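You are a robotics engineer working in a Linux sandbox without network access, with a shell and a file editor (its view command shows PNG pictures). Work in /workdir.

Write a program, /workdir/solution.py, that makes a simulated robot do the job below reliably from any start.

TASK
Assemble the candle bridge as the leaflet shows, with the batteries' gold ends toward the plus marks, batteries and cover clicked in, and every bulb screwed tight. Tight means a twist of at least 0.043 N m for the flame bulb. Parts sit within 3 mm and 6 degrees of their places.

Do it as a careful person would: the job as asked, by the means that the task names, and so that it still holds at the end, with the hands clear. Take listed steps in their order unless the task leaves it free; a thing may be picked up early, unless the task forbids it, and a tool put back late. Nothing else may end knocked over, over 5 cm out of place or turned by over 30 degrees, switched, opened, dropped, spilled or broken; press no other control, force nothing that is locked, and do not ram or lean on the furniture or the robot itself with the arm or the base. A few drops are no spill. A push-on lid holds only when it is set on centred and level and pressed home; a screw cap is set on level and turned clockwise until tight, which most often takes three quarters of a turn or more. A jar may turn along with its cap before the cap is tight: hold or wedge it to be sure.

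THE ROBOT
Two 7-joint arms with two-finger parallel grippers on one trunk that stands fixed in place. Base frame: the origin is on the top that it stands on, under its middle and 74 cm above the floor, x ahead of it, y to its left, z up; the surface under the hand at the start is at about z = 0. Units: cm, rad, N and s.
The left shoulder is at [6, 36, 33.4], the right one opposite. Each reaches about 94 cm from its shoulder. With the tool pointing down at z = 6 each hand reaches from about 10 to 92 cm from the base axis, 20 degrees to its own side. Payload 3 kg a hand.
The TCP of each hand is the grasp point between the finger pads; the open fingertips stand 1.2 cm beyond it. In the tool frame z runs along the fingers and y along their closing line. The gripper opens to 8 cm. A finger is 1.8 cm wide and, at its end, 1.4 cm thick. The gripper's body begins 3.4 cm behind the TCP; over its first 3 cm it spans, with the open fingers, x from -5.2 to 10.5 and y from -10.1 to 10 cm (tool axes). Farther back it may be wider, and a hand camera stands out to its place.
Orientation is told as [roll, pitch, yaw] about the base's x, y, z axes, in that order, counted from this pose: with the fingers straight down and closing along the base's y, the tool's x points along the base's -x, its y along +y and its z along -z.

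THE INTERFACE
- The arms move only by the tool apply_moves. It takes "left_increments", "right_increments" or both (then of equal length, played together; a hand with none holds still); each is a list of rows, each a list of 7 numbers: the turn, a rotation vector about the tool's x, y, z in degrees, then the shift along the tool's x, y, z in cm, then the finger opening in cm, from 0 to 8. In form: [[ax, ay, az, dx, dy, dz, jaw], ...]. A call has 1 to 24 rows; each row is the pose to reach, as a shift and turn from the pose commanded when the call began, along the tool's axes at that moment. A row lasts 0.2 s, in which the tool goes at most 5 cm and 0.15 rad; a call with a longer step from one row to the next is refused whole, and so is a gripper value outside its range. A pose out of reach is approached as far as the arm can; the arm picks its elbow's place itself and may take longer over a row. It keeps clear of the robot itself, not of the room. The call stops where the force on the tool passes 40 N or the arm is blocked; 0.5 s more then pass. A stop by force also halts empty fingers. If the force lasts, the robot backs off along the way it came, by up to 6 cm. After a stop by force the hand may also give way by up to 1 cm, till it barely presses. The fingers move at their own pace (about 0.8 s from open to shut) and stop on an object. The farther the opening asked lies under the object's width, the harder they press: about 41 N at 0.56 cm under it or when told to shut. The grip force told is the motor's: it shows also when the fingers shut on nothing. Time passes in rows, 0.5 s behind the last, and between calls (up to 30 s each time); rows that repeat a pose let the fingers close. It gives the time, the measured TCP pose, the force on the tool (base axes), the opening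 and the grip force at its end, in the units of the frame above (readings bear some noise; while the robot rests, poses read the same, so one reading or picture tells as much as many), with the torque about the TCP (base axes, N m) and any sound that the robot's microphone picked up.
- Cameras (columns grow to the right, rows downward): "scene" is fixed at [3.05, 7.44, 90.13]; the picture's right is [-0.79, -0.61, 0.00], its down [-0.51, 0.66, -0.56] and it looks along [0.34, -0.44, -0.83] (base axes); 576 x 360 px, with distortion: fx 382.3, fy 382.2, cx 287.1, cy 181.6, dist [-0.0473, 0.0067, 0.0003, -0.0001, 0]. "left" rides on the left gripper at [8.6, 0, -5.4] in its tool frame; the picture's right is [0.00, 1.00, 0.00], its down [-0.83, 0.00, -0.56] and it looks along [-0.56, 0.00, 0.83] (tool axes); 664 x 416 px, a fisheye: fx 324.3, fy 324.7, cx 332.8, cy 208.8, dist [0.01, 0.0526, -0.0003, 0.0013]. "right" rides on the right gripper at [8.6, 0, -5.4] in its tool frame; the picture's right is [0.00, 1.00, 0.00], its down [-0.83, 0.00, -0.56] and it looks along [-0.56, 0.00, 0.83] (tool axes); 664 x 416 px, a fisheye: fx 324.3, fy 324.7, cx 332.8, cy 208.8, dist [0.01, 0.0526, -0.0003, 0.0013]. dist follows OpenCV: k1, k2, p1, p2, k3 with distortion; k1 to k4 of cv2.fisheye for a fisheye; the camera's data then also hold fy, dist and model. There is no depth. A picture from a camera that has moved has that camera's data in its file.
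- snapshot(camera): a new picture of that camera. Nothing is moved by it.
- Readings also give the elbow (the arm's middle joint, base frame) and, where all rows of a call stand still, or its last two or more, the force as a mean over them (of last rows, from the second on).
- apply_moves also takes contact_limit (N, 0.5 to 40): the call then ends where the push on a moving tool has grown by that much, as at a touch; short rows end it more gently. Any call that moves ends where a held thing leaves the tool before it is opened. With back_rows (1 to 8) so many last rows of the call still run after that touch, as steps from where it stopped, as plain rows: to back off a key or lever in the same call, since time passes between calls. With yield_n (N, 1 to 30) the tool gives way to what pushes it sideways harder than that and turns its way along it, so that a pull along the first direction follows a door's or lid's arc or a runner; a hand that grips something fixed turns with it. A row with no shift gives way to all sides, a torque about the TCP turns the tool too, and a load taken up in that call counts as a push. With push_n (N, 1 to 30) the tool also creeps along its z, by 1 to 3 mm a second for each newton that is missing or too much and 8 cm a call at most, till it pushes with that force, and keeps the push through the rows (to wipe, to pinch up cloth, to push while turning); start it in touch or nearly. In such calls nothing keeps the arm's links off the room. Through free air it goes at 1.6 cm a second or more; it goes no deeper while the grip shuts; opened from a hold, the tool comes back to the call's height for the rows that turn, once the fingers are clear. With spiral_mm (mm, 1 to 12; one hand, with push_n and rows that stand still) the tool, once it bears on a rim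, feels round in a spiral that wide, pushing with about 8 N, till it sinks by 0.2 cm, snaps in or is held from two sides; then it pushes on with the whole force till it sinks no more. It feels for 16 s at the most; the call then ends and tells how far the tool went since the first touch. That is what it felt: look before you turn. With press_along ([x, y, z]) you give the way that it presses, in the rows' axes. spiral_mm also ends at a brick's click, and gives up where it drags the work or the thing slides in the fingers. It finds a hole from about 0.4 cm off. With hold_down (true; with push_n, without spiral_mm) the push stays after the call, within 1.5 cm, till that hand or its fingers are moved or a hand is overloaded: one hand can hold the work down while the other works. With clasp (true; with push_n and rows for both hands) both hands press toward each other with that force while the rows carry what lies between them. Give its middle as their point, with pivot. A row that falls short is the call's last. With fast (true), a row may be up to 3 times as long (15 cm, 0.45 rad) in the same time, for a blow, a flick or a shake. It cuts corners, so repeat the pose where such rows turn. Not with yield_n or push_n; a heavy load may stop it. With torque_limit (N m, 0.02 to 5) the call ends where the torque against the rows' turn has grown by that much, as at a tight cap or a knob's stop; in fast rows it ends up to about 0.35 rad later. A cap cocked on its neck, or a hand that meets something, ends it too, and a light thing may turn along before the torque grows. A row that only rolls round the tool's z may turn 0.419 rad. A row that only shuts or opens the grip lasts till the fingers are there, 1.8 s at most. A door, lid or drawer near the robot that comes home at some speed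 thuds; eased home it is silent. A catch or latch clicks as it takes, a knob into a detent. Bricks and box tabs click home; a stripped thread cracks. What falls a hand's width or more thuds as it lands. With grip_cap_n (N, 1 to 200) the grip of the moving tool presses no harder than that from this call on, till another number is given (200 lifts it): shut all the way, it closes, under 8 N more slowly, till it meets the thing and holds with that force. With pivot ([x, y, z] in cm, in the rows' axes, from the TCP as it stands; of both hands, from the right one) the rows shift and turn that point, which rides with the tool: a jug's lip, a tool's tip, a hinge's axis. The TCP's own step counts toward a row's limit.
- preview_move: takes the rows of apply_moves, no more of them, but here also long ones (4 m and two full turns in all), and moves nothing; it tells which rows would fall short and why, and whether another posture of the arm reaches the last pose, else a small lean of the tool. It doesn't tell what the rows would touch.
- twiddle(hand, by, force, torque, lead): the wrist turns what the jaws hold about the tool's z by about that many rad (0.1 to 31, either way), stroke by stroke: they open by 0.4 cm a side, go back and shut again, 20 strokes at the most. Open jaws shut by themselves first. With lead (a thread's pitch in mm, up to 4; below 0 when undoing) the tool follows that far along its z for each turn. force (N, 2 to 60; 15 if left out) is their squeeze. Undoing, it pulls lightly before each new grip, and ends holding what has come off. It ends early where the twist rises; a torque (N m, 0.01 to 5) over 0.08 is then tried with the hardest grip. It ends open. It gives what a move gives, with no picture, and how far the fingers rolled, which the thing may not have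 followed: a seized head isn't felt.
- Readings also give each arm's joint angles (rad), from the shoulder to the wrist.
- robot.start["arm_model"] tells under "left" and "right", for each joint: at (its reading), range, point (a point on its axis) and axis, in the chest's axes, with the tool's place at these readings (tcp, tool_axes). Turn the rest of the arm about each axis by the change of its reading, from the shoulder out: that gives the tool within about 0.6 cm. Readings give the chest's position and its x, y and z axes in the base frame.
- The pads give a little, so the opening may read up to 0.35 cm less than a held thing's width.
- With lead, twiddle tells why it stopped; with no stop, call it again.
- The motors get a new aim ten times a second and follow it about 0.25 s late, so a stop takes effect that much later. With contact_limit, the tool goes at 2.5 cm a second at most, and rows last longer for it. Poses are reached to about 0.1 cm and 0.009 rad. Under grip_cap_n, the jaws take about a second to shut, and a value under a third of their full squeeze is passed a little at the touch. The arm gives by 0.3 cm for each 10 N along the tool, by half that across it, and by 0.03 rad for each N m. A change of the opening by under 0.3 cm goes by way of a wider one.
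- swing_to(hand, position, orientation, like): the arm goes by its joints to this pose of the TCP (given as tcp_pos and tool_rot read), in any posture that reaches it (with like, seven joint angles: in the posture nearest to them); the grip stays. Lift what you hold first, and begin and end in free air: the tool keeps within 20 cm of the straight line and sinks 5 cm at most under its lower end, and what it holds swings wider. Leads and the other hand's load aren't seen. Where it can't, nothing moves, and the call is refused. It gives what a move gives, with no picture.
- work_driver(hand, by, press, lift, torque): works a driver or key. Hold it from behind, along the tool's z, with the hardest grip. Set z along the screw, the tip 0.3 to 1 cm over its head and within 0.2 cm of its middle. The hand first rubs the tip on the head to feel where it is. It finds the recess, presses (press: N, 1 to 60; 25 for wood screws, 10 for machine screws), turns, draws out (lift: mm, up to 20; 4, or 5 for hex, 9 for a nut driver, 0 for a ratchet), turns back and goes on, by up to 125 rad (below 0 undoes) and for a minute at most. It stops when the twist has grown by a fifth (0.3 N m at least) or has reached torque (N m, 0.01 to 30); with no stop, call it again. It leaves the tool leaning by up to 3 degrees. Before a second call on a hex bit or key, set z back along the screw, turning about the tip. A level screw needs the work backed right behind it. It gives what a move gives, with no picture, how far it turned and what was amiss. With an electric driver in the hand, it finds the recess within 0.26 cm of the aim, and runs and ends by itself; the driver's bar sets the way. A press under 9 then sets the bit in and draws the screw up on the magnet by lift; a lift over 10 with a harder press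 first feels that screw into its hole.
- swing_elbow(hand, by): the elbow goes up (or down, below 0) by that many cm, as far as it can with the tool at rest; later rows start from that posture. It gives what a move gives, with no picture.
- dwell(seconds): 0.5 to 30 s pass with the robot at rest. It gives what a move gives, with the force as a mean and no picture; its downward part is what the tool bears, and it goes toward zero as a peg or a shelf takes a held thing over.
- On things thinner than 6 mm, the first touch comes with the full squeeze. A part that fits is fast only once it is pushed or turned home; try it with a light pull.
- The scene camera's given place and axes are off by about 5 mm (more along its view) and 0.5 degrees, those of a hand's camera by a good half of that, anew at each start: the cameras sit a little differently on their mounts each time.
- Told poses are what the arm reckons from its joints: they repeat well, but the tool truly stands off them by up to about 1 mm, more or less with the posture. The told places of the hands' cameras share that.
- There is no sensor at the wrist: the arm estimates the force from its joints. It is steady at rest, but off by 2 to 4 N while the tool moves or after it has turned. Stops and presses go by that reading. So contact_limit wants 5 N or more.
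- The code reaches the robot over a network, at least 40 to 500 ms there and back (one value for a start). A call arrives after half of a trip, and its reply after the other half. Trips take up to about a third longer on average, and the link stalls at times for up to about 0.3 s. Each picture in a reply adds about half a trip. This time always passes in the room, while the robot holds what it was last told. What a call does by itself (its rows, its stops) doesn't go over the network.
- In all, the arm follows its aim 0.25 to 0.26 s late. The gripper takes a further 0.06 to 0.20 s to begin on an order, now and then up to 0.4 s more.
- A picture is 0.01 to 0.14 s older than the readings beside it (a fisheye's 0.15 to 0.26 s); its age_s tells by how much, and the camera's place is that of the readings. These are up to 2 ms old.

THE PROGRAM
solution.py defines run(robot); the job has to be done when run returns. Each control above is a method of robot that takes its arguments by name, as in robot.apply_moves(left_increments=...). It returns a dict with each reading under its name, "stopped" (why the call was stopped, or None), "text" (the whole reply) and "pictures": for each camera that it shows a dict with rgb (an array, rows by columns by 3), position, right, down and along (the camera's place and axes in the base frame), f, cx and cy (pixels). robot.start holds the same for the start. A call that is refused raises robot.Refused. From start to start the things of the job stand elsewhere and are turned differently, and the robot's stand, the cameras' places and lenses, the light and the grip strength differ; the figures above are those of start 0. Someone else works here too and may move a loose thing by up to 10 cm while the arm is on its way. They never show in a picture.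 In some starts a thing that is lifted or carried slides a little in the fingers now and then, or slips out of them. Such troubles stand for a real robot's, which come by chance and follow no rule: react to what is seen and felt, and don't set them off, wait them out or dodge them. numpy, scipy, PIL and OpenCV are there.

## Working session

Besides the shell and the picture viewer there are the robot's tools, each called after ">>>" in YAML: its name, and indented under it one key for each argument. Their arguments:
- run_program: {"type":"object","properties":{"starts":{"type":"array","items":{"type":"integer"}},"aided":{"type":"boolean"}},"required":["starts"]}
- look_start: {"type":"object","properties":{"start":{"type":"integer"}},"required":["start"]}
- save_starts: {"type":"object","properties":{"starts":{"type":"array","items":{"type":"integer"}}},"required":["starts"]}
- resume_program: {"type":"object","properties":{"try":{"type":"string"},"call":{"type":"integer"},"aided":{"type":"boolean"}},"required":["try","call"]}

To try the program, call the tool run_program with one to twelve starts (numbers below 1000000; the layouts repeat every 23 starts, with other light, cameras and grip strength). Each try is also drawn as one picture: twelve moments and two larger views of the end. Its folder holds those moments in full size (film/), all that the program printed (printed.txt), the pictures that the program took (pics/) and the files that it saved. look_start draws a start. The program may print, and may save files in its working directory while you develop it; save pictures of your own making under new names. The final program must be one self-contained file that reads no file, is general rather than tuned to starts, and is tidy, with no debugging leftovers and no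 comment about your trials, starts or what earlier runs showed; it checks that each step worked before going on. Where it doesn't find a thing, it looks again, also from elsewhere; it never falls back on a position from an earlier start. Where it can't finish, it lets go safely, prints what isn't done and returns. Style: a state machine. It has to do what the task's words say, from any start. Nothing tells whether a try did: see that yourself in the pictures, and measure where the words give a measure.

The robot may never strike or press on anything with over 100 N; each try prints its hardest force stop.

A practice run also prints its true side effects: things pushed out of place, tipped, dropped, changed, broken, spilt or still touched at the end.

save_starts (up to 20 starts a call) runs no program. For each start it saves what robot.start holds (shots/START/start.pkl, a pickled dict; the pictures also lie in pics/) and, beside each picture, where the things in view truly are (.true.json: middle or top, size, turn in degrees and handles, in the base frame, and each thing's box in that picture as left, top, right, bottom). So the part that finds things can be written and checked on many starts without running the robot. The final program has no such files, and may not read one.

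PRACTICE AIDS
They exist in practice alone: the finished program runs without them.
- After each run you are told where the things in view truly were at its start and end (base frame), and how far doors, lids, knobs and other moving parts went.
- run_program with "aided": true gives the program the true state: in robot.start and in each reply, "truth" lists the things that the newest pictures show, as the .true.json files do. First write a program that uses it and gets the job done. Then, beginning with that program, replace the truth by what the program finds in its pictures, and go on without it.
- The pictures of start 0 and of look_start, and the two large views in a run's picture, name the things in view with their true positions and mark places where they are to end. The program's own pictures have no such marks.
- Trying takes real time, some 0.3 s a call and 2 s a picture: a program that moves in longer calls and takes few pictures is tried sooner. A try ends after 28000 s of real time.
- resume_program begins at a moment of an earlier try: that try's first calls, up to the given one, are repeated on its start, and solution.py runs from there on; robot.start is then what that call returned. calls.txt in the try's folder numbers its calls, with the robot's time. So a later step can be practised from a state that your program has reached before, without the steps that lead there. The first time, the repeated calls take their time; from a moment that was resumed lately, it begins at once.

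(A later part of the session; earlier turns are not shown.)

```bash
cd /workdir; cat src/g_scene.py src/h_plan.py
```

```text
# ---------------------------------------------------------------- the scene

# What the hands keep away from: the space under the leaflet, the wall, and the next workplace to the left.
BEHIND_LEAFLET = Kind("leaflet", [box((0, 20), (-21, 21), (-1, 29.7), spacing=30)])
SURROUNDINGS = Kind("surroundings", [box((36, 60), (-150, 150), (0, 150), spacing=90),
                                     box((-17, 17), (45, 110), (0, 3), spacing=90),
                                     box((-17, 17), (52, 110), (0, 16), spacing=90),
                                     box((16, 36), (50, 110), (0, 27), spacing=90)])
BASES = {"left": vec(6, 36), "right": vec(6, -36)}
OTHER_BASE = {"left": BASES["right"], "right": BASES["left"]}


class Seat:
    """Where a part is to end, in the bridge's frame. From `entry` above that the part meets the bridge,
    and `drops` tells how little each height above it is liked as the one at which the part is let go."""

    def __init__(self, kind, place, entry, drops):
        self.kind, self.entry, self.drops = kind, entry, drops
        self.pose = Pose(vec(*place), LYING if kind is BATTERY else np.eye(3))
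        self.name = f"{kind.name} at {place[0]:+.0f} cm"
        self.filled = self.fast = self.done = False


def leaflet_steps():
    """The seats in the leaflet's order; the outer posts come first, which leaves the hand most room."""
    return [*(Seat(BATTERY, (x, BOX_Y, 2.6), 1.7, {0.95: 0, 1.85: 0.3}) for x in (-2.8, 2.8)),
            Seat(COVER, (0, BOX_Y, 2.75), 2.7, {0.65: 0, 1.2: 1.5, 2.6: 5}),
            *(Seat(RING, (x, y, top - POST_LENGTH + 0.55), 7.0, {3.6: 0, 4.6: 0.25, 5.6: 0.5}) for x, y, top in POSTS),
            *(Seat(SLEEVE, (x, y, top - POST_LENGTH + 4.0), 5.9, {0.6: 0, 2.0: 0.25, 3.6: 0.5}) for x, y, top in POSTS),
            *(Seat(BULB, (x, y, top + 1.6), 1.0, {0.6: 0}) for x, y, top in POSTS)]


class Scene:
    """What is known of the things on the table."""

    def __init__(self, bridge, mat, leaflet):
        self.bridge, self.mat, self.leaflet = bridge, mat, leaflet
        self.keep_out = [Thing(BEHIND_LEAFLET, leaflet.pose), Thing(SURROUNDINGS, mat.pose)]
        self.seats = leaflet_steps()
        self.loose = []
        self.clutter = Clutter()
        self.stale = True

    def take_stock(self, views, held):
        """Finds the loose parts that are still needed, besides the one that is held, and the clutter."""
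        self.loose = []
        for kind in (COVER, SLEEVE, BATTERY, BULB, RING):
            count = sum(seat.kind is kind and not seat.filled for seat in self.seats) - bool(held and held.kind is kind)
            if count:
                self.loose += find(kind, count, views, self.things(), self.on_workplace, 0.12)
        self.clutter.update(views, self.things())
        self.stale = False

    def part_at(self, seat):
        return Thing(seat.kind, self.bridge.pose.times(seat.pose))

    def things(self, *but):
        """All that may hide something or be in the way, but for the given things and seats."""
        seated = [self.part_at(seat) for seat in self.seats if seat.filled and seat not in but]
        return [thing for thing in (self.bridge, self.leaflet, *seated, *self.loose) if thing not in but]

    def on_workplace(self, places):
        local = self.mat.pose.local(places)[..., :2]
        return np.all((local > (-46, -54)) & (local < (36, 45)), -1)

    def distance(self, points, but=None, within=2.0):
        """How far the points lie from everything on the table, and from the scene camera's pole."""
        flat = points.reshape(-1, 3)
        x, y, z = np.ascontiguousarray(flat.T)
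        gaps = np.minimum(self.clutter.distance(flat, but.foot if isinstance(but, Thing) else 0), np.hypot(x, y) - 3)
        for thing in (*self.things(but, self.leaflet), *self.keep_out):
            corners = thing.pose.apply(thing.kind.corners)
            low, high = corners.min(0) - within, corners.max(0) + within
            near = np.flatnonzero((x > low[0]) & (x < high[0]) & (y > low[1]) & (y < high[1]) & (z < high[2]))
            if len(near):
                gaps[near] = np.minimum(gaps[near], thing.distance(flat[near], within))
        return np.minimum(gaps, within).reshape(points.shape[:-1])

    def clearance(self, points, but=None):
        """The least room that each row of points of a hand has, also from the table and the arms' bases."""
        z = points[..., 2]
        columns = [norm(points[..., :2] - base) - np.interp(z, (14, 16, 40, 50), (10, 8, 8, 0)) for base in BASES.values()]
        pole, table = norm(points[..., :2]) - 5.3, np.where(z < 0.1, -1, z + 0.8)
        return np.min([self.distance(points, but), *columns, pole, table], 0).min(-1)

    def lying_on(self, part):
        """The loose parts that would be taken along if this one were lifted."""
        lifted = [Thing(part.kind, part.pose.raised(by)) for by in (0.8, 2.0)]
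        return [other for other in self.loose if other is not part and norm(other.pose.p - part.pose.p) < 10
                and any(overlap(thing, other) > 0.25 for thing in lifted)]

    def in_the_way(self, part):
        """The loose parts that lie on this one, else those close by, the nearest first."""
        near = [other for other in self.loose if other is not part and norm(other.pose.p - part.pose.p) < 11]
        return self.lying_on(part) or sorted(near, key=lambda other: norm(other.pose.p - part.pose.p))

    def free_spots(self, part, count=8):
        """Bare places near the part that both hands reach, the best first."""
        points = FLOOR[::5, ::5][self.on_workplace(FLOOR[::5, ::5])]
        floor, above = (self.distance(points + z * UP, within=11) for z in (0.5, 6))
        radii = np.array([norm(points[:, :2] - base) for base in BASES.values()])
        cost = (0.15 * np.maximum(np.abs(radii - 53) - 20, 0).sum(0) - 0.4 * np.minimum(floor, 6) - 0.2 * above
                + 0.01 * norm(points - part.pose.p) + np.where((floor > part.kind.radius + 0.5) & (points[:, 0] > 12), 0, np.inf))
        spots = []
        while len(spots) < count and np.isfinite(cost.min()):
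            spots.append(points[cost.argmin()])
            cost[norm(points - spots[-1]) < 7] = np.inf
        return spots


# ---------------------------------------------------------------- grips

LEANS = np.radians([0, 15, -15, 30, -30, 45, -45, 60, -60, 75, -75, 90, -90])
YAWS = np.radians(np.arange(0, 360, 15))
GAP = 1.0      # by so much the fingers stand wider than a part that they come to
SLACK = 0.4    # and at least by so much when they leave it
STROKE = 1.2   # rad by which the wrist turns a bulb at a time


class Grip(namedtuple("Grip", "pose width cost aside askew", defaults=[0.0, 0.0])):
    """The tool in the part's frame, the width that the fingers close on, and how little the grip is liked. Where
    room is short, the hand comes down `aside` from there or `askew`, and the closing fingers draw the part square."""

    @property
    def opening(self):
        return self.width + GAP + 2 * abs(self.aside)


def grip_at(point, axes, on_pad, width, cost=0.0):
    """The grip that lays a point (x, z) of the pads on a point of the part."""
    return Grip(Pose(vec(*point) - axes @ vec(on_pad[0], 0, on_pad[1]), axes), width, cost)


def side_grips(along, width, cost=0.0):
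    """Grips across a round part: with the pads' middle, or with their end where the table is near."""
    return [*(grip_at((0, 0, along), tool_axes(0, lean), (0, 0.3), width, cost) for lean in LEANS[:9]),
            *(grip_at((0, 0, along), tool_axes(0, lean), (0.25 * np.sign(lean), 0.75), width, cost + 0.1) for lean in LEANS[5:])]


GRIPS = {
    BATTERY: [*(grip_at((0, 0, 0), turn(vec(1, 0, 0), side * np.pi / 2), (0, 0.85), 4.95) for side in (1, -1)),
              *side_grips(0, 2.5, 0.5)],
    COVER: [*(grip_at((3.1, 0, 0.95), tool_axes(yaw), (0, 0.9), 4.0) for yaw in (0, np.pi)),
            *(grip_at((x, 0, 0.4), tool_axes(0, lean), (0, 0.3), 4.0, 0.5 + 0.1 * abs(x))
              for x in (0, 4.5, -4.5) for lean in LEANS[[0, 3, 4, 5]])],
    RING: [grip_at((0, 0, 0.25 * abs(lean)), tool_axes(0, lean), (np.clip(-1.2 * lean, -0.55, 0.55), 0.85), 3.8, abs(lean))
           for lean in LEANS[:7]],
    SLEEVE: [*side_grips(1.9, 2.2), *side_grips(0.6, 2.2, 0.3)],
    BULB: [grip_at((0, 0, -0.1), TOOL_DOWN, (0, 0.3), 1.95), *side_grips(-0.1, 1.95, 1.5)[1:]],
}
for flat, askew in ((RING, 0), (BATTERY, 0), (COVER, 0), (COVER, 0.3)):
    GRIPS[flat] += [grip._replace(cost=grip.cost + 1.5 + 3 * askew, aside=side, askew=side * askew)
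                    for grip in GRIPS[flat] if grip.width > 3 and not grip.aside for side in (1, -1)]


def alike(kind, pose, spins=24):
    """All the poses in which a part would lie as it does in this one."""
    if not kind.is_round:
        return [pose, pose.rolled(np.pi)]
    poses = []
    for z in (pose.R[:, 2], -pose.R[:, 2])[:1 + (kind in (RING, SLEEVE))]:
        y = unit(cross(z, UP if abs(z[2]) < 0.7 else vec(1, 0, 0)))
        poses += [Pose(pose.p, R) for R in np.column_stack([cross(y, z), y, z]) @ turn(UP, np.arange(spins) * 2 * np.pi / spins)]
    return poses


# ---------------------------------------------------------------- planning

class Trouble(Exception):
    """A step did not go as it should, or can't be done."""


# A hand's pose at its work, the pose from which it goes straight there, the one it goes on to, and a posture.
Stance = namedtuple("Stance", "cost hand pose before after q")
Transfer = namedtuple("Transfer", "cost part grip pick place goals seat", defaults=[None])


def tilt_cost(R):
    tilt = np.arccos(np.clip(-R[..., 2, 2], -1, 1))
    return np.where(tilt < 1.6, 1.5 * tilt ** 2, np.inf)


def crowding(clearance, wanted):
    return np.where(clearance > 0.05, 2 * np.maximum(1 - clearance / wanted, 0) ** 2, np.inf)


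def placed(points, p, R):
    """The points of a hand at each of its poses."""
    return points @ np.swapaxes(R, 1, 2) + p[:, None]


def pick_choices(part, grip, spins):
    tool = grip.pose.times(Pose(vec(0, grip.aside, 0), turn(vec(1, 0, 0), grip.askew)))
    tools = [pose.times(tool) for pose in alike(part.kind, part.pose, spins)]
    return [(0.0, tool, tool.backed(4), tool.raised(2)) for tool in tools]


def along_bulb(kind, tool):
    """Whether a tool, given in the part's frame, holds a bulb so that the wrist can turn it in."""
    return kind is BULB and tool.R[2, 2] < -0.998 and norm(tool.local(np.zeros(3))[:2]) < 0.15


def place_choices(kind, goals, grip):
    """`goals` lists (cost, pose of the part, height from which it comes down)."""
    stroke = STROKE * along_bulb(kind, grip.pose)
    return [(cost, tool, tool.raised(height), tool.rolled(stroke)) for cost, goal, height in goals
            for tool in (pose.times(grip.pose) for pose in alike(kind, goal))]


def spot_goals(kind, spot):
    """The ways to lay a part down at a spot on the table."""
    goals = []
    for axes in [LYING] if kind is BATTERY else stances(kind):
        place = spot + (0.05 - (kind.corners @ axes[2]).min()) * UP
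        yaws = np.arange(4) * np.pi / 4 if axes is LYING or kind is COVER else [0.0]
        goals += [(0.0, Pose(place, turn(UP, yaw) @ axes), 4.0) for yaw in yaws]
    return goals


class Planner:
    """Chooses grips, stances and routes that the arms reach and that keep clear of the scene."""

    def __init__(self, scene, arms):
        self.scene, self.arms = scene, arms
        self.shunned = []

    def is_shunned(self, stance):
        return any(stance.hand == other.hand and norm(stance.pose.p - other.pose.p) < 0.5
                   and np.trace(stance.pose.R.T @ other.pose.R) > 2.96 for other in self.shunned)

    def arm_room(self, hand, q):
        middles, radii = self.arms[hand].balls(q)
        gaps = [self.scene.distance(middles, within=10), middles[..., 2], norm(middles[..., :2] - OTHER_BASE[hand]) - 13]
        return (np.min(gaps, 0) - radii).min(-1)

    def stances(self, choices, opening, but=None, hands=HANDS):
        """The workable ones among choices of (cost, pose, before, after), for any of the hands, the best first."""
        p, R = stacked([choice[1] for choice in choices])
        costs = tilt_cost(R) + [choice[0] for choice in choices]
        for points, wanted in ((PALM_POINTS[:60], 0.05), (finger_points(opening), 0.8), (PALM_POINTS, 1.5)):
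            left = np.flatnonzero(np.isfinite(costs))
            costs[left] += crowding(self.scene.clearance(placed(points, p[left], R[left]), but), wanted)
        left, found = np.flatnonzero(np.isfinite(costs)), []
        for hand in hands if len(left) else ():
            q, strain = self.arms[hand].easiest(p[left], R[left])
            totals = (costs[left] + strain + crowding(self.arm_room(hand, q), 2.0)
                      + crowding(norm(p[left, :2] - OTHER_BASE[hand]) - 19, 11))
            found += [Stance(total, hand, *choices[i][1:], posture) for i, total, posture in zip(left, totals, q) if total < np.inf]
        return sorted(found, key=lambda stance: stance.cost)

    def along(self, hand, q, *poses):
        """The posture in which the arm ends if it goes straight through the poses from q; None if it can't."""
        steps = line(poses)
        track, through = self.arms[hand].follow(q, steps)
        palms = placed(PALM_POINTS, *stacked(steps))
        if through and min(self.scene.clearance(palms).min(), self.arm_room(hand, track).min()) > 0:
            return track[-1]

    def best(self, stances):
        """The best of the stances from which the arm gets on to its poses before and after, in some posture;
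        it is better still if it gets on farther straight."""
        chosen, least = None, np.inf
        for stance in itertools.filterfalse(self.is_shunned, stances):
            arm, way_in = self.arms[stance.hand], unit(stance.before.p - stance.pose.p)
            if stance.cost > least:
                break
            for q in itertools.chain([stance.q], arm.others(stance.pose)):
                cost = stance.cost + arm.strain(q) - arm.strain(stance.q)
                if cost < least and all(self.reaches(stance, q, end) for end in (stance.before, stance.after)):
                    cost += 1.0 * (not self.reaches(stance, q, stance.before.shifted(5 * way_in)))
                    if cost < least:
                        chosen, least = stance._replace(q=q, cost=cost), cost - 0.2
        return chosen

    def reaches(self, stance, q, pose):
        return self.along(stance.hand, q, stance.pose, pose) is not None

    def transfer(self, parts, goals, hands=HANDS, spins=24):
        """The best way for one hand to take one of the parts to one of the goals, or None."""
        kind = parts[0].kind
        grips = GRIPS[kind]

        def least_tilt(poses):
            axes = np.array([pose.R for one in poses for pose in alike(kind, one)])
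            return np.array([tilt_cost(axes @ grip.pose.R).min() for grip in grips])

        @functools.cache
        def options(number, part):
            grip = grips[number]
            if part:
                return self.stances(pick_choices(part, grip, spins), grip.opening, part, hands)
            return self.stances(place_choices(kind, goals, grip), grip.width + SLACK, None, hands)

        @functools.cache
        def best(number, part, hand):
            return self.best(stance for stance in options(number, part) if stance.hand == hand)

        placing = least_tilt([goal for _, goal, _ in goals]) + [grip.cost for grip in grips]
        bounds = [(bound, number, part) for part in parts for number, bound in enumerate(placing + least_tilt([part.pose]))]
        chosen, least = None, np.inf
        for (bound, number, part), hand in itertools.product(sorted(bounds, key=lambda entry: entry[0]), hands):
            if bound < least and options(number, None):
                costs = [min((s.cost for s in options(number, at) if s.hand == hand), default=np.inf) for at in (part, None)]
                if grips[number].cost + sum(costs) < least and best(number, part, hand) and best(number, None, hand):
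                    pick, place = best(number, part, hand), best(number, None, hand)
                    cost = grips[number].cost + pick.cost + place.cost
                    if cost < least:
                        chosen, least = Transfer(cost, part, grips[number], pick, place, goals), cost - 0.2
        return chosen

    def seat_goals(self, seat):
        pose = self.scene.part_at(seat).pose
        return [(cost, pose.raised(drop), max(seat.entry - drop, 0) + 1) for drop, cost in seat.drops.items()]

    def set_aside(self, part, onward):
        """A transfer of the part to a free spot, from which it can go on to the goals `onward`, if there are any."""
        if not any(self.best(self.stances(pick_choices(part, grip, 72), grip.opening, part)) for grip in GRIPS[part.kind]):
            return None
        for spot in self.scene.free_spots(part):
            goals = spot_goals(part.kind, spot)
            transfer = self.transfer([part], goals) or self.transfer([part], goals, spins=72)
            if transfer:
                before, part.pose = part.pose, transfer.place.pose.times(transfer.grip.pose.inverse())
                goes_on = not onward or self.transfer([part], onward)
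                part.pose = before
                if goes_on:
                    return transfer

    def next_transfer(self, seat):
        """The transfer that fills the seat, else one that prepares that, else None."""
        parts = [part for part in self.scene.loose if part.kind is seat.kind]
        free = [part for part in parts if not self.scene.lying_on(part)]
        goals = self.seat_goals(seat)
        direct = free and self.transfer(free, goals)
        if not (direct and (direct.cost < 7 or direct.part.set_aside)):
            near = {other: None for part in parts for other in self.scene.in_the_way(part) if not direct}
            for part in (*free, *near):
                transfer = part.set_aside < 2 and self.set_aside(part, part in free and goals)
                if transfer:
                    return transfer
        return direct and direct._replace(seat=seat)

    def placing(self, transfer, held):
        """The stance in which a held part is let go as planned, or else at a free spot; what it is laid on;
        and its pose there. The hand makes up for a slight swing of the part in the fingers only where it has room."""
        grips = [transfer.grip._replace(pose=held.pose.inverse(), cost=0)]
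        if transfer.grip.pose.gap(grips[0].pose)[1] < 0.1:
            grips.append(transfer.grip._replace(pose=Pose(held.pose.p, transfer.grip.pose.R.T).inverse(), cost=1))
        planned = (self.seat_goals(transfer.seat), self.scene.bridge) if transfer.seat else (transfer.goals, self.scene.mat)
        spots = ((spot_goals(held.kind, spot), self.scene.mat) for spot in self.scene.free_spots(transfer.part))
        for goals, support in (planned, *spots):
            choices = [(cost + grip.cost, *poses) for grip in grips for cost, *poses in place_choices(held.kind, goals, grip)]
            stance = self.best(self.stances(choices, transfer.grip.width + SLACK, None, [transfer.pick.hand]))
            if stance:
                return stance, support, support.pose.inverse().times(stance.pose.times(held.pose))
        raise Trouble(f"no place for the {held.kind.name}")

    def has_room(self, hand, tool, opening, but=None):
        return bool(self.stances([(0, tool, tool, tool)], opening, but, [hand]))

    def over(self, seat, height, leans, opening, lead_in, stroke=0.0):
        """The best stance with the lowest edge of the fingertips so high over the middle of a seated part."""
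        point = self.scene.part_at(seat).pose.raised(height).p
        yaws = heading(self.scene.bridge.pose.R[:, 0]) + YAWS
        tools = [grip_at(point, tool_axes(yaw, lean), (0.9 * np.sign(lean), 1.2), 0).pose for yaw in yaws for lean in leans]
        stance = self.best(self.stances([(0, tool, tool.raised(lead_in), tool.rolled(stroke)) for tool in tools], opening, seat))
        if not stance:
            self.shunned.clear()
            raise Trouble(f"no hand gets to the {seat.name}")
        return stance


class Route:
    """Finds postures through which an arm swings from one posture to another, with some points of its hand clear."""

    def __init__(self, planner, hand, start, goal, points):
        self.planner, self.hand, self.arm, self.points = planner, hand, planner.arms[hand], points
        self.ends = np.array([start, goal])
        self.random = np.random.default_rng(len(planner.shunned))

    def rooms(self, q):
        """The room of the hand, of the arm, and over parts that may have come to stand anywhere."""
        points = placed(self.points, *self.arm.joints(q)[2:])
        shoulders = np.min([norm(points - arm.shoulder).min(1) for arm in self.planner.arms.values()], 0) - 12
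        arm = np.minimum(self.planner.arm_room(self.hand, q), shoulders) + 1
        return np.stack([self.planner.scene.clearance(points), arm, points[..., 2].min(1) - 6], 1)

    def no_tighter(self, postures, q):
        """Which of the postures leave as much room as q does, or enough."""
        rooms = self.rooms(np.vstack([q, postures]))
        return (rooms[1:] > np.minimum(rooms[0], 1.2) - 0.1).all(1) & np.isfinite(self.arm.strain(postures, 0.02)), rooms[1:]

    def passable(self, a, b, gain):
        """A swing may be tight only near ends that are; it has to gain so much room for each cm away from them."""
        count = max(norm(self.arm.pose(a).p - self.arm.pose(b).p) / 1.5, np.abs(a - b).max() / 0.1) + 3
        for way in (np.linspace(a, b, int(count / 4) + 3), np.linspace(a, b, int(count))):
            places, rooms = self.arm.joints(way)[2], self.rooms(way)
            eased = rooms[[0, -1]] - 0.15 + gain * norm(places[:, None] - places[[0, -1]])[..., None]
            if (rooms < np.minimum(1.8, eased.min(1))).any():
                return False
        return True

    def rise(self, q):
        """Steps straight up."""
        pose = self.arm.pose(q)
        track = self.arm.follow(q, line([pose, pose.at_height(max(30, pose.p[2]))], 4.0))[0]
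        return track[self.no_tighter(track, q)[0]]

    def climb(self, q):
        """Short steps by the joints toward the open space ahead of the shoulder."""
        chain = [q]
        for _ in range(18):
            here = chain[-1]
            tries = here + self.random.normal(size=(200, 7)) * self.random.uniform(0.02, 0.2, (200, 1))
            places = self.arm.joints(tries)[2]
            offsets = places - self.arm.shoulder
            cost = (np.abs(offsets[:, 2]) + 0.4 * np.abs(norm(offsets[:, :2]) - 42) + 0.1 * np.abs(offsets[:, 1])
                    + 3 * self.arm.strain(tries) + 2 * norm(tries - self.ends.mean(0))
                    + 3 * np.maximum(norm(places - self.arm.pose(here).p) - 4, 0))
            best = cost.argsort()[:50:2]
            free, rooms = self.no_tighter(tries[best], q)
            ranked = tries[best[free][np.argsort(cost[best[free]] - 2 * rooms[free, 0])]]
            chain += itertools.islice((there for there in ranked if self.passable(here, there, 0)), 1)
        return chain[1:]

    def cut_short(self, q, chain):
        """The chain of postures after q without those that can be left out; None if it is barred."""
        for number in reversed(range(len(chain))):
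            if self.passable(q, chain[number], 0.15 if number else 0):
                rest = self.cut_short(chain[number], chain[number + 1:]) if number + 1 < len(chain) else []
                return None if rest is None else [chain[number], *rest]

    def find(self):
        start, goal = self.ends
        for ascent in (self.rise, self.climb, self.climb, self.climb):
            up, down = [start, *ascent(start)], [goal, *ascent(goal)]
            route = self.cut_short(start, [*up[1:], *self.rise((up[-1] + down[-1]) / 2)[-1:], *down[::-1]])
            if route:
                return route
```

```bash
cd /workdir; cat src/i_hand.py src/j_job.py
```

```text
# ---------------------------------------------------------------- the robot

SQUEEZE = {BATTERY: 25, COVER: 25, RING: 20, SLEEVE: 20, BULB: 15}   # N
TIGHT = 0.06   # N m, with a margin over the twist that is asked for
PITCH = 1.5    # mm, of the bulbs' thread


class Refusal(Trouble):
    """The robot did not take a call."""


class Link:
    """Passes calls on to the robot; keeps its newest readings and what its microphone has heard."""

    def __init__(self, robot):
        self.robot, self.readings, self.heard = robot, dict(robot.start), ""

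    def call(self, control, **arguments):
        try:
            reply = getattr(self.robot, control)(**arguments)
        except self.robot.Refused as refusal:
            raise Refusal(f"{control} was refused: {refusal}") from None
        self.readings.update(reply)
        self.heard += "".join(row for row in reply["text"].splitlines() if row.startswith("heard"))
        return reply


class Hand:
    """One arm with its gripper and camera."""

    def __init__(self, link, name):
        self.link, self.name, self.jaw = link, name, 8.0
        self.held = None   # the part in the fingers, in the tool's frame
        start = link.readings
        self.arm = Arm(start["arm_model"][name], Pose(vec(*start["chest position"]), np.array(start["chest axes"]).T))
        self.camera = Camera(start["pictures"][name], self.pose)

    def reading(self, key):
        return np.array(self.link.readings[f"{self.name}_{key}"], float)

    @property
    def pose(self):
        return Pose(self.reading("tcp_pos"), Rotation.from_euler("xyz", self.reading("tool_rot")).as_matrix() @ TOOL_DOWN)

    @property
    def q(self):
        return self.reading("joint angles")

    @property
    def opening(self):
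        return float(self.reading("opening"))

    def play(self, poses, **options):
        """Plays the poses as rows, till a touch or the end of the arm's reach."""
        for first in range(0, len(poses), 24):
            steps = [self.pose.inverse().times(pose) for pose in poses[first:first + 24]]
            rows = [[*np.degrees(to_rotvec(step.R)).tolist(), *step.p.tolist(), self.jaw] for step in steps]
            reply = self.link.call("apply_moves", **{f"{self.name}_increments": rows}, **options)
            if reply["stopped"] and "as was asked" not in reply["stopped"]:
                raise Trouble(reply["stopped"])
            if reply["stopped"] or "out of reach" in reply["text"]:
                break

    def move(self, pose, swivel=0.13):
        self.play(line([self.pose, pose], 2.5, swivel))
        distance, angle = self.pose.gap(pose)
        if distance > 0.5 or angle > 0.06:
            raise Trouble("a pose is out of reach")

    def feel(self, pose, force, step=0.5):
        """Goes toward the pose till it meets something; tells by how much it fell short."""
        self.play(line([self.pose, pose], step), contact_limit=force)
        return self.pose.gap(pose)[0]

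    def set_jaw(self, opening, **options):
        self.jaw = min(float(opening), 8.0)
        self.play([self.pose] * 2, **options)

    def swing(self, q, pose=None, splits=4):
        """Goes by the joints to a posture. A swing that bows far off its straight line or is refused is halved;
        the shortest go by rows."""
        goal, middle = pose or self.arm.pose(q), (self.q + q) / 2
        way = self.arm.joints(np.linspace(self.q, q, 12))[2]
        if norm(way - np.linspace(way[0], way[-1], 12)).max() < 9 and way[[0, -1], 2].min() - way[:, 2].min() < 3:
            angles = Rotation.from_matrix(goal.R @ TOOL_DOWN).as_euler("xyz")
            with contextlib.suppress(Refusal):
                reply = self.link.call("swing_to", hand=self.name, position=goal.p.tolist(), orientation=angles.tolist(),
                                       like=q.tolist())
                if reply["stopped"]:
                    raise Trouble(reply["stopped"])
                return
        if splits and np.abs(q - middle).max() > 0.1:
            self.swing(middle, None, splits - 1)
            self.swing(q, pose, splits - 1)
        else:
            self.move(goal)

    def look(self):
        self.link.call("dwell", seconds=0.5)
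        rgb = self.link.call("snapshot", camera=self.name)["pictures"][self.name]["rgb"]
        return View(rgb, self.camera, self.pose, self.opening, self.held)

    def twist(self):
        """One stroke of turning a bulb clockwise; tells how far the fingers rolled, and whether it was tight."""
        reply = self.link.call("twiddle", hand=self.name, by=STROKE, force=SQUEEZE[BULB], torque=TIGHT, lead=PITCH)
        self.jaw = self.opening
        tight = "torque asked for" in (reply["stopped"] or "")
        return reply["fingers rolled"], tight


# ---------------------------------------------------------------- the job

SEEN = 0.2
PARKING = {"left": Pose(vec(21, 75, 42), tool_axes(1.0)), "right": Pose(vec(21, -75, 42), tool_axes(-1.0))}
# Where else to try a part that sits up on the rim of its seat: along the camera's view and across it.
SECOND_TRIES = [(0, 0), (0, 0), (0.2, 0), (-0.2, 0), (0, 0.2), (0, -0.2)]
MOST_SURVEYS, MOST_TROUBLES = 8, 30

State = enum.Enum("State", "SURVEY CHOOSE LOOK PICK CARRY ALIGN INSERT RELEASE CHECK PRESS SCREW RECOVER FINISH END")


def survey_poses(middle, number):
    """Hands and poses from which the cameras see the workplace; they differ from one survey to the next."""
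    shift = vec(np.sin(2.4 * number), np.cos(2.4 * number)) * (3, 7) * (number > 0)
    for x, z, pitch, offsets in ((55, 40, 0.3, (40, 14, -14, -40)), (33, 42, 0.58, (-38, -13, 13, 38))):
        for offset in offsets:
            place = vec(x, middle + offset) + shift
            name = "left" if place[1] > (-12 if offset == max(offsets) else 0) else "right"
            yield name, Pose(vec(*place, z), tool_axes(np.clip(heading(place - BASES[name]), -0.7, 0.7), pitch))


def near(place, radius):
    return lambda places: norm((places - place)[..., :2]) < radius


class Job:
    """The state machine: each state is a method that does one step and names the next state."""

    def __init__(self, robot):
        self.link = Link(robot)
        self.hands = {name: Hand(self.link, name) for name in HANDS}
        self.hand = self.hands["left"]
        self.middle = np.mean([hand.pose.p[1] for hand in self.hands.values()])
        self.scene = self.planner = None
        self.seat = self.transfer = self.stance = None
        self.support = self.goal = None   # what the held part is to be laid on, and its pose in that thing's frame
        self.bulb_height = 0.0
        self.surveys = self.troubles = self.misses = 0

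    def run(self):
        state = State.SURVEY
        while state is not State.END:
            try:
                state = self.step(state)
            except Trouble as trouble:
                print(f"{state.name.lower()}: {trouble}")
                self.troubles += 1
                state = State.CHOOSE if state is State.RECOVER and self.scene else State.RECOVER
            if self.troubles >= MOST_TROUBLES and state is not State.END:
                state = State.FINISH

    @property
    def held(self):
        return self.transfer and self.hands[self.transfer.pick.hand].held

    def step(self, state):
        return getattr(self, state.name.lower())()

    # ------------------------------------------------------------ moving

    def use(self, name):
        """Takes a hand into work, with the other one out of its way."""
        for other in HANDS:
            if other != name:
                self.park(other)
        self.hand = self.hands[name]

    def park(self, name):
        self.hand = self.hands[name]
        if self.hand.pose.gap(PARKING[name])[0] > 2:
            self.travel(PARKING[name])

    def travel(self, pose, q=None):
        hand = self.hand
        if q is None:
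            (q,), (strain,) = hand.arm.easiest(*stacked([pose]))
            if strain == np.inf:
                raise Trouble("no posture reaches that pose")
        points = [PALM_POINTS, finger_points(hand.opening)]
        if hand.held:
            points.append(hand.held.pose.apply(hand.held.kind.hull))
        route = Route(self.planner, hand.name, hand.q, q, np.vstack(points)).find() if self.planner else [q]
        if not route:
            raise Trouble("no clear route")
        for posture in route[:-1]:
            hand.swing(posture)
        hand.swing(q, pose)

    def farthest(self, q, start, ends):
        """The first of the ends that the arm reaches straight from the start, and its posture there."""
        for end in ends:
            posture = self.planner.along(self.hand.name, q, start, end)
            if posture is not None:
                return end, posture
        return ends[-1], None

    def approach(self, stance, outposts):
        """Travels to the first of the outposts from which the hand can go straight on to the stance."""
        self.use(stance.hand)
        self.stance = stance
        self.travel(*self.farthest(stance.q, stance.pose, [*outposts, stance.before]))

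    def withdraw(self, height):
        """Rises by that much, or as far as there is room."""
        pose = self.hand.pose
        ends = [pose.raised(share * height) for share in (1, 0.8, 0.6, 0.4)]
        self.hand.play(line([pose, self.farthest(self.hand.q, pose, [*ends, pose.raised(2)])[0]], 2.0))

    # ------------------------------------------------------------ seeing

    def shows(self, views, thing, *but):
        return (evidence(thing, views, self.scene.things(thing, *but)) or 0) > SEEN

    def locate_bridge(self, views):
        """Fits the bridge anew; if it isn't about where it was, it is looked for round about."""
        bridge = self.scene.bridge
        for attempt in range(4):
            if attempt == 1:
                found = candidates(BRIDGE, views, [self.scene.leaflet], near(bridge.pose.p, 16), 3)
            if attempt and not found:
                break
            guess = found.pop(0) if attempt else Thing(BRIDGE, bridge.pose)
            before, bridge.pose = bridge.pose, guess.pose
            fit(bridge, views, (0.3, 0.3, 0.08, 0, 0, 0.015), self.scene.things(bridge), span=10)
            if agreement(bridge, views, self.scene.things(bridge)) > 0.48:
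                return
            bridge.pose = before
        self.scene.stale = True
        raise Trouble("the bridge is not to be seen at its place")

    def locate(self, part, views):
        """Fits a loose part anew; if it isn't about where it was, it is looked for round about."""
        others, place = self.scene.things(part), part.pose.p
        if refine(part, views, others) and self.shows(views[-1:], part):
            return True
        for found in find(part.kind, 1, views[-1:], others, near(place, 14), SEEN):
            part.pose = found.pose
            return True
        self.scene.loose.remove(part)
        self.scene.stale = True
        return False

    def locate_held(self, view):
        """Fits the part in the fingers, which may have slid down or swung about their closing line."""
        if abs(self.hand.opening - self.transfer.grip.width) > 0.5:
            raise Trouble(f"the {self.held.kind.name} has left the fingers")
        from_tool = View(view.rgb, view.camera, Pose(np.zeros(3), np.eye(3)), view.opening)
        down = np.abs(view.tool.R[2])
        fit(self.held, [from_tool], (0.04 + 0.25 * down[0], 0.03, 0.04 + 0.25 * down[2], 0, 0.02, 0), span=10)

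    # ------------------------------------------------------------ the states

    def survey(self):
        """Looks over the whole workplace and takes stock."""
        if self.surveys == MOST_SURVEYS:
            return State.FINISH
        views, working = [], self.hand
        for name, pose in sorted(survey_poses(self.middle, self.surveys), key=lambda entry: entry[0] != working.name):
            with contextlib.suppress(Trouble):
                self.use(name)
                self.travel(pose)
                views.append(self.hand.look())
                self.hand.camera.tints.append(table_tint(views[-1].rgb))
        self.surveys += 1
        if self.scene:
            self.locate_bridge(views)
            self.seat.filled = self.seat.filled or self.shows(views, self.scene.part_at(self.seat))
        else:
            bridges = candidates(BRIDGE, views, [], lambda places: np.abs(places[:, 0] - 32) < 40) if views else []
            if not bridges:
                return State.SURVEY
            calibrate(views, bridges[0])
            mat = find_mat(views)
            self.scene = Scene(bridges[0], mat, find_leaflet(views, mat))
            self.planner = Planner(self.scene, {name: hand.arm for name, hand in self.hands.items()})
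        self.scene.take_stock(views, self.held)
        return State.CHOOSE

    def choose(self):
        """Takes up the leaflet's next step, and plans how a part gets there."""
        self.stance = None
        self.seat = next((seat for seat in self.scene.seats if not seat.done), None)
        if not self.seat:
            return State.FINISH
        if self.scene.stale:
            return State.SURVEY
        if self.held:
            return State.CARRY
        if self.seat.filled:
            return State.CHECK
        self.transfer = self.planner.next_transfer(self.seat)
        if not self.transfer:
            print(f"no way to the {self.seat.name} yet")
            self.planner.shunned.clear()
            return State.SURVEY
        return State.LOOK

    def look(self):
        """Comes up to the part and measures it from close by."""
        part, grip, pick = self.transfer.part, self.transfer.grip, self.transfer.pick
        self.approach(pick, [pick.pose.backed(by) for by in (13, 10, 7)])
        self.hand.jaw, planned, views = grip.opening, part.pose, []
        for by in (7, 4):
            views.append(self.hand.look())
            if not self.locate(part, views):
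                return State.CHOOSE
            tool = motion(part.kind, planned, part.pose).times(pick.pose)
            distance, angle = pick.pose.gap(tool)
            if distance > 1.5 or angle > 0.3 or not self.planner.has_room(pick.hand, tool, grip.opening, part):
                return State.CHOOSE
            self.stance = pick._replace(pose=tool)
            self.hand.move(tool.backed(by))
        return State.PICK

    def pick(self):
        """Closes the fingers on the part and lifts it."""
        hand, part, grip = self.hand, self.transfer.part, self.transfer.grip
        if hand.feel(self.stance.pose, 10) > 0.3:
            raise Trouble(f"the hand met something on its way to the {part.kind.name}")
        hand.set_jaw(0, grip_cap_n=SQUEEZE[part.kind])
        if abs(hand.opening - grip.width) > 0.4:
            raise Trouble(f"the fingers closed to {hand.opening:.1f} cm at the {part.kind.name}")
        self.scene.loose.remove(part)
        hand.held = Thing(part.kind, grip.pose.inverse())
        self.withdraw(6)
        self.locate_held(hand.look())
        return State.CARRY

    def carry(self):
        """Brings the part over its place, in a stance that suits how it lies in the fingers."""
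        self.use(self.transfer.pick.hand)
        self.stance = None
        stance, self.support, self.goal = self.planner.placing(self.transfer, self.held)
        self.approach(stance, [stance.before.raised(by) for by in (5, 3)])
        self.misses = 0
        return State.ALIGN

    def aim(self):
        """The tool's pose at which the part is to be let go."""
        return self.support.pose.times(self.goal).times(self.held.pose.inverse())

    def align(self):
        """Measures the part in the fingers and the bridge, from higher up and from just over the place."""
        views, hover = [], norm(self.stance.before.p - self.stance.pose.p)
        for _ in range(2):
            views.append(self.hand.look())
            self.locate_held(views[-1])
            if self.support is self.scene.bridge:
                self.locate_bridge(views)
            distance, angle = self.aim().gap(self.stance.pose)
            if distance > 1.0 or angle > 0.12 or not self.planner.has_room(self.hand.name, self.aim(), self.hand.opening):
                self.troubles += 1
                return State.CARRY
            aside = self.aim().R[:, 1]
            along, across = SECOND_TRIES[self.misses]
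            self.hand.move(self.aim().raised(hover).shifted(along * cross(aside, UP) + across * aside))
        return State.INSERT

    def insert(self):
        """Lowers the part by feel; if it sits up on a rim, it is tried again a little aside."""
        hand, start = self.hand, self.hand.pose
        end = start.at_height(self.aim().p[2])
        depth = start.p[2] - end.p[2]
        gentle = start.raised(-min(depth, 1.6))
        if hand.feel(gentle, 6, 0.2) < 0.15 and depth > 1.6:
            hand.feel(end, 8)
        if hand.pose.p[2] - end.p[2] < max(0.5 * (depth - 1), 0.2):
            return State.SCREW if self.turns_in_place() else State.RELEASE
        hand.move(start)
        self.misses += 1
        if self.misses == len(SECOND_TRIES):
            raise Trouble(f"the {self.held.kind.name} does not go onto its place")
        return State.ALIGN

    def turns_in_place(self):
        """Whether the hand holds the bulb along its axis and has room for a stroke."""
        pose = self.hand.pose
        return (self.support is self.scene.bridge and along_bulb(self.held.kind, self.held.pose.inverse())
                and self.planner.along(self.hand.name, self.hand.q, pose, pose.rolled(STROKE)) is not None)

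    def release(self):
        """Lets go and rises; a part that was only set aside is measured where it lies."""
        part, self.hand.held = Thing(self.held.kind, self.hand.pose.times(self.held.pose)), None
        self.hand.set_jaw(self.hand.opening + 1.5 * SLACK)
        if self.support is self.scene.bridge:
            self.seat.filled = True
            self.withdraw(max(7, self.seat.entry + 1))
            return State.CHECK
        part.set_aside = self.transfer.part.set_aside + 1
        self.scene.loose.append(part)
        self.withdraw(8)
        self.locate(part, [self.hand.look()])
        return State.CHOOSE

    def check(self):
        """Looks whether the part sits on its seat, and what is left to do to it."""
        seat = self.seat
        if norm(self.hand.pose.p - self.scene.part_at(seat).pose.p) > 16:
            self.approach(self.planner.over(seat, max(8, seat.entry + 2), LEANS[:7], 6, 0), [])
        views = [self.hand.look()]
        self.locate_bridge(views)
        part, seated = self.scene.part_at(seat), self.scene.part_at(seat).pose
        fit(part, views, (0.1, 0.1, 0.4, 0.03, 0.03, 0.03), self.scene.things(seat), span=16)
        offset, askew = part.pose.p - seated.p, norm(to_rotvec(motion(seat.kind, seated, part.pose).R))
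        if self.shows(views, part, seat) and norm(offset[:2]) < 0.4 and askew < 0.2:
            if seat.kind in (BATTERY, COVER) and not seat.fast and offset[2] < 1.2:
                return State.PRESS
            if seat.kind is BULB and not seat.fast and offset[2] < 0.9:
                self.bulb_height = offset[2]
                return State.SCREW
            if offset[2] < 0.45 and askew < 0.1:
                seat.done = True
                print(f"done: {seat.name}")
                return State.CHOOSE
        print(f"the {seat.name} is not on its seat")
        seat.filled = seat.fast = False
        self.scene.loose.append(part)
        self.locate(part, views)
        return State.CHOOSE

    def press(self):
        """Presses a battery or the cover home with shut fingers."""
        top = (self.seat.kind.corners @ self.seat.pose.R[2]).max()
        stance = self.planner.over(self.seat, top, LEANS[:5], 0, 2.5)
        self.approach(stance, [stance.before.raised(3)])
        hand = self.hand
        hand.set_jaw(0)
        self.link.heard = ""
        hand.move(stance.before)
        hand.feel(stance.pose.raised(-0.4), 16, 0.2)
        self.seat.fast = hand.pose.p[2] - stance.pose.p[2] < 0.2
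        hand.move(stance.before)
        hand.jaw = 6.0
        self.withdraw(5)
        if not self.seat.fast:
            raise Trouble(f"the {self.seat.name} did not click in")
        return State.CHECK

    def screw(self):
        """Turns the bulb in, stroke by stroke, till two strokes in a row meet the twist of a tight one."""
        if not self.held:
            stance = self.planner.over(self.seat, self.bulb_height - 1.0, [0], 3.2, 4.2, STROKE)
            self.approach(stance, [stance.before.raised(3)])
            self.hand.set_jaw(3.2)
            self.hand.move(stance.before)
            self.hand.feel(stance.pose, 8)
        hand, pose, tight_strokes = self.hand, self.hand.pose, 0
        hand.held, self.seat.filled = None, True
        for _ in range(24):
            rolled, tight = hand.twist()
            tight_strokes = tight_strokes + 1 if tight else 0
            if tight_strokes == 2:
                self.seat.fast = True
                break
            pose = pose.raised(-0.1 * PITCH * rolled / (2 * np.pi))
            hand.move(pose, swivel=0.4)
        self.withdraw(7)
        if not self.seat.fast:
            raise Trouble(f"the {self.seat.name} does not get tight")
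        return State.CHECK

    def recover(self):
        """Gets the hand clear after a trouble, and keeps from the stance in which it came."""
        hand, stance, self.stance = self.hand, self.stance, None
        if not self.scene:
            return State.SURVEY
        if stance:
            self.planner.shunned.append(stance)
        self.link.call("dwell", seconds=0.5)
        if hand.held and abs(hand.opening - self.transfer.grip.width) > 0.5:
            hand.held, self.scene.stale = None, True
        if not hand.held:
            hand.set_jaw(max(hand.opening + GAP, 3))
        if hand.pose.p[2] < 24:
            self.withdraw(8)
        return State.CHOOSE

    def finish(self):
        """Lets go of what is held, takes the hands away and tells what is not done."""
        if self.held:
            with contextlib.suppress(Trouble):
                self.approach(self.transfer.pick, [])
                self.hand.feel(self.transfer.pick.pose, 6)
                self.hand.held = None
                self.hand.set_jaw(self.transfer.grip.opening)
                self.withdraw(8)
        for name in HANDS:
            with contextlib.suppress(Trouble):
                self.park(name)
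        left = [seat.name for seat in (self.scene.seats if self.scene else leaflet_steps()) if not seat.done]
        print("not done: " + ", ".join(left) if left else "the candle bridge is assembled")
        return State.END


def run(robot):
    Job(robot).run()
```

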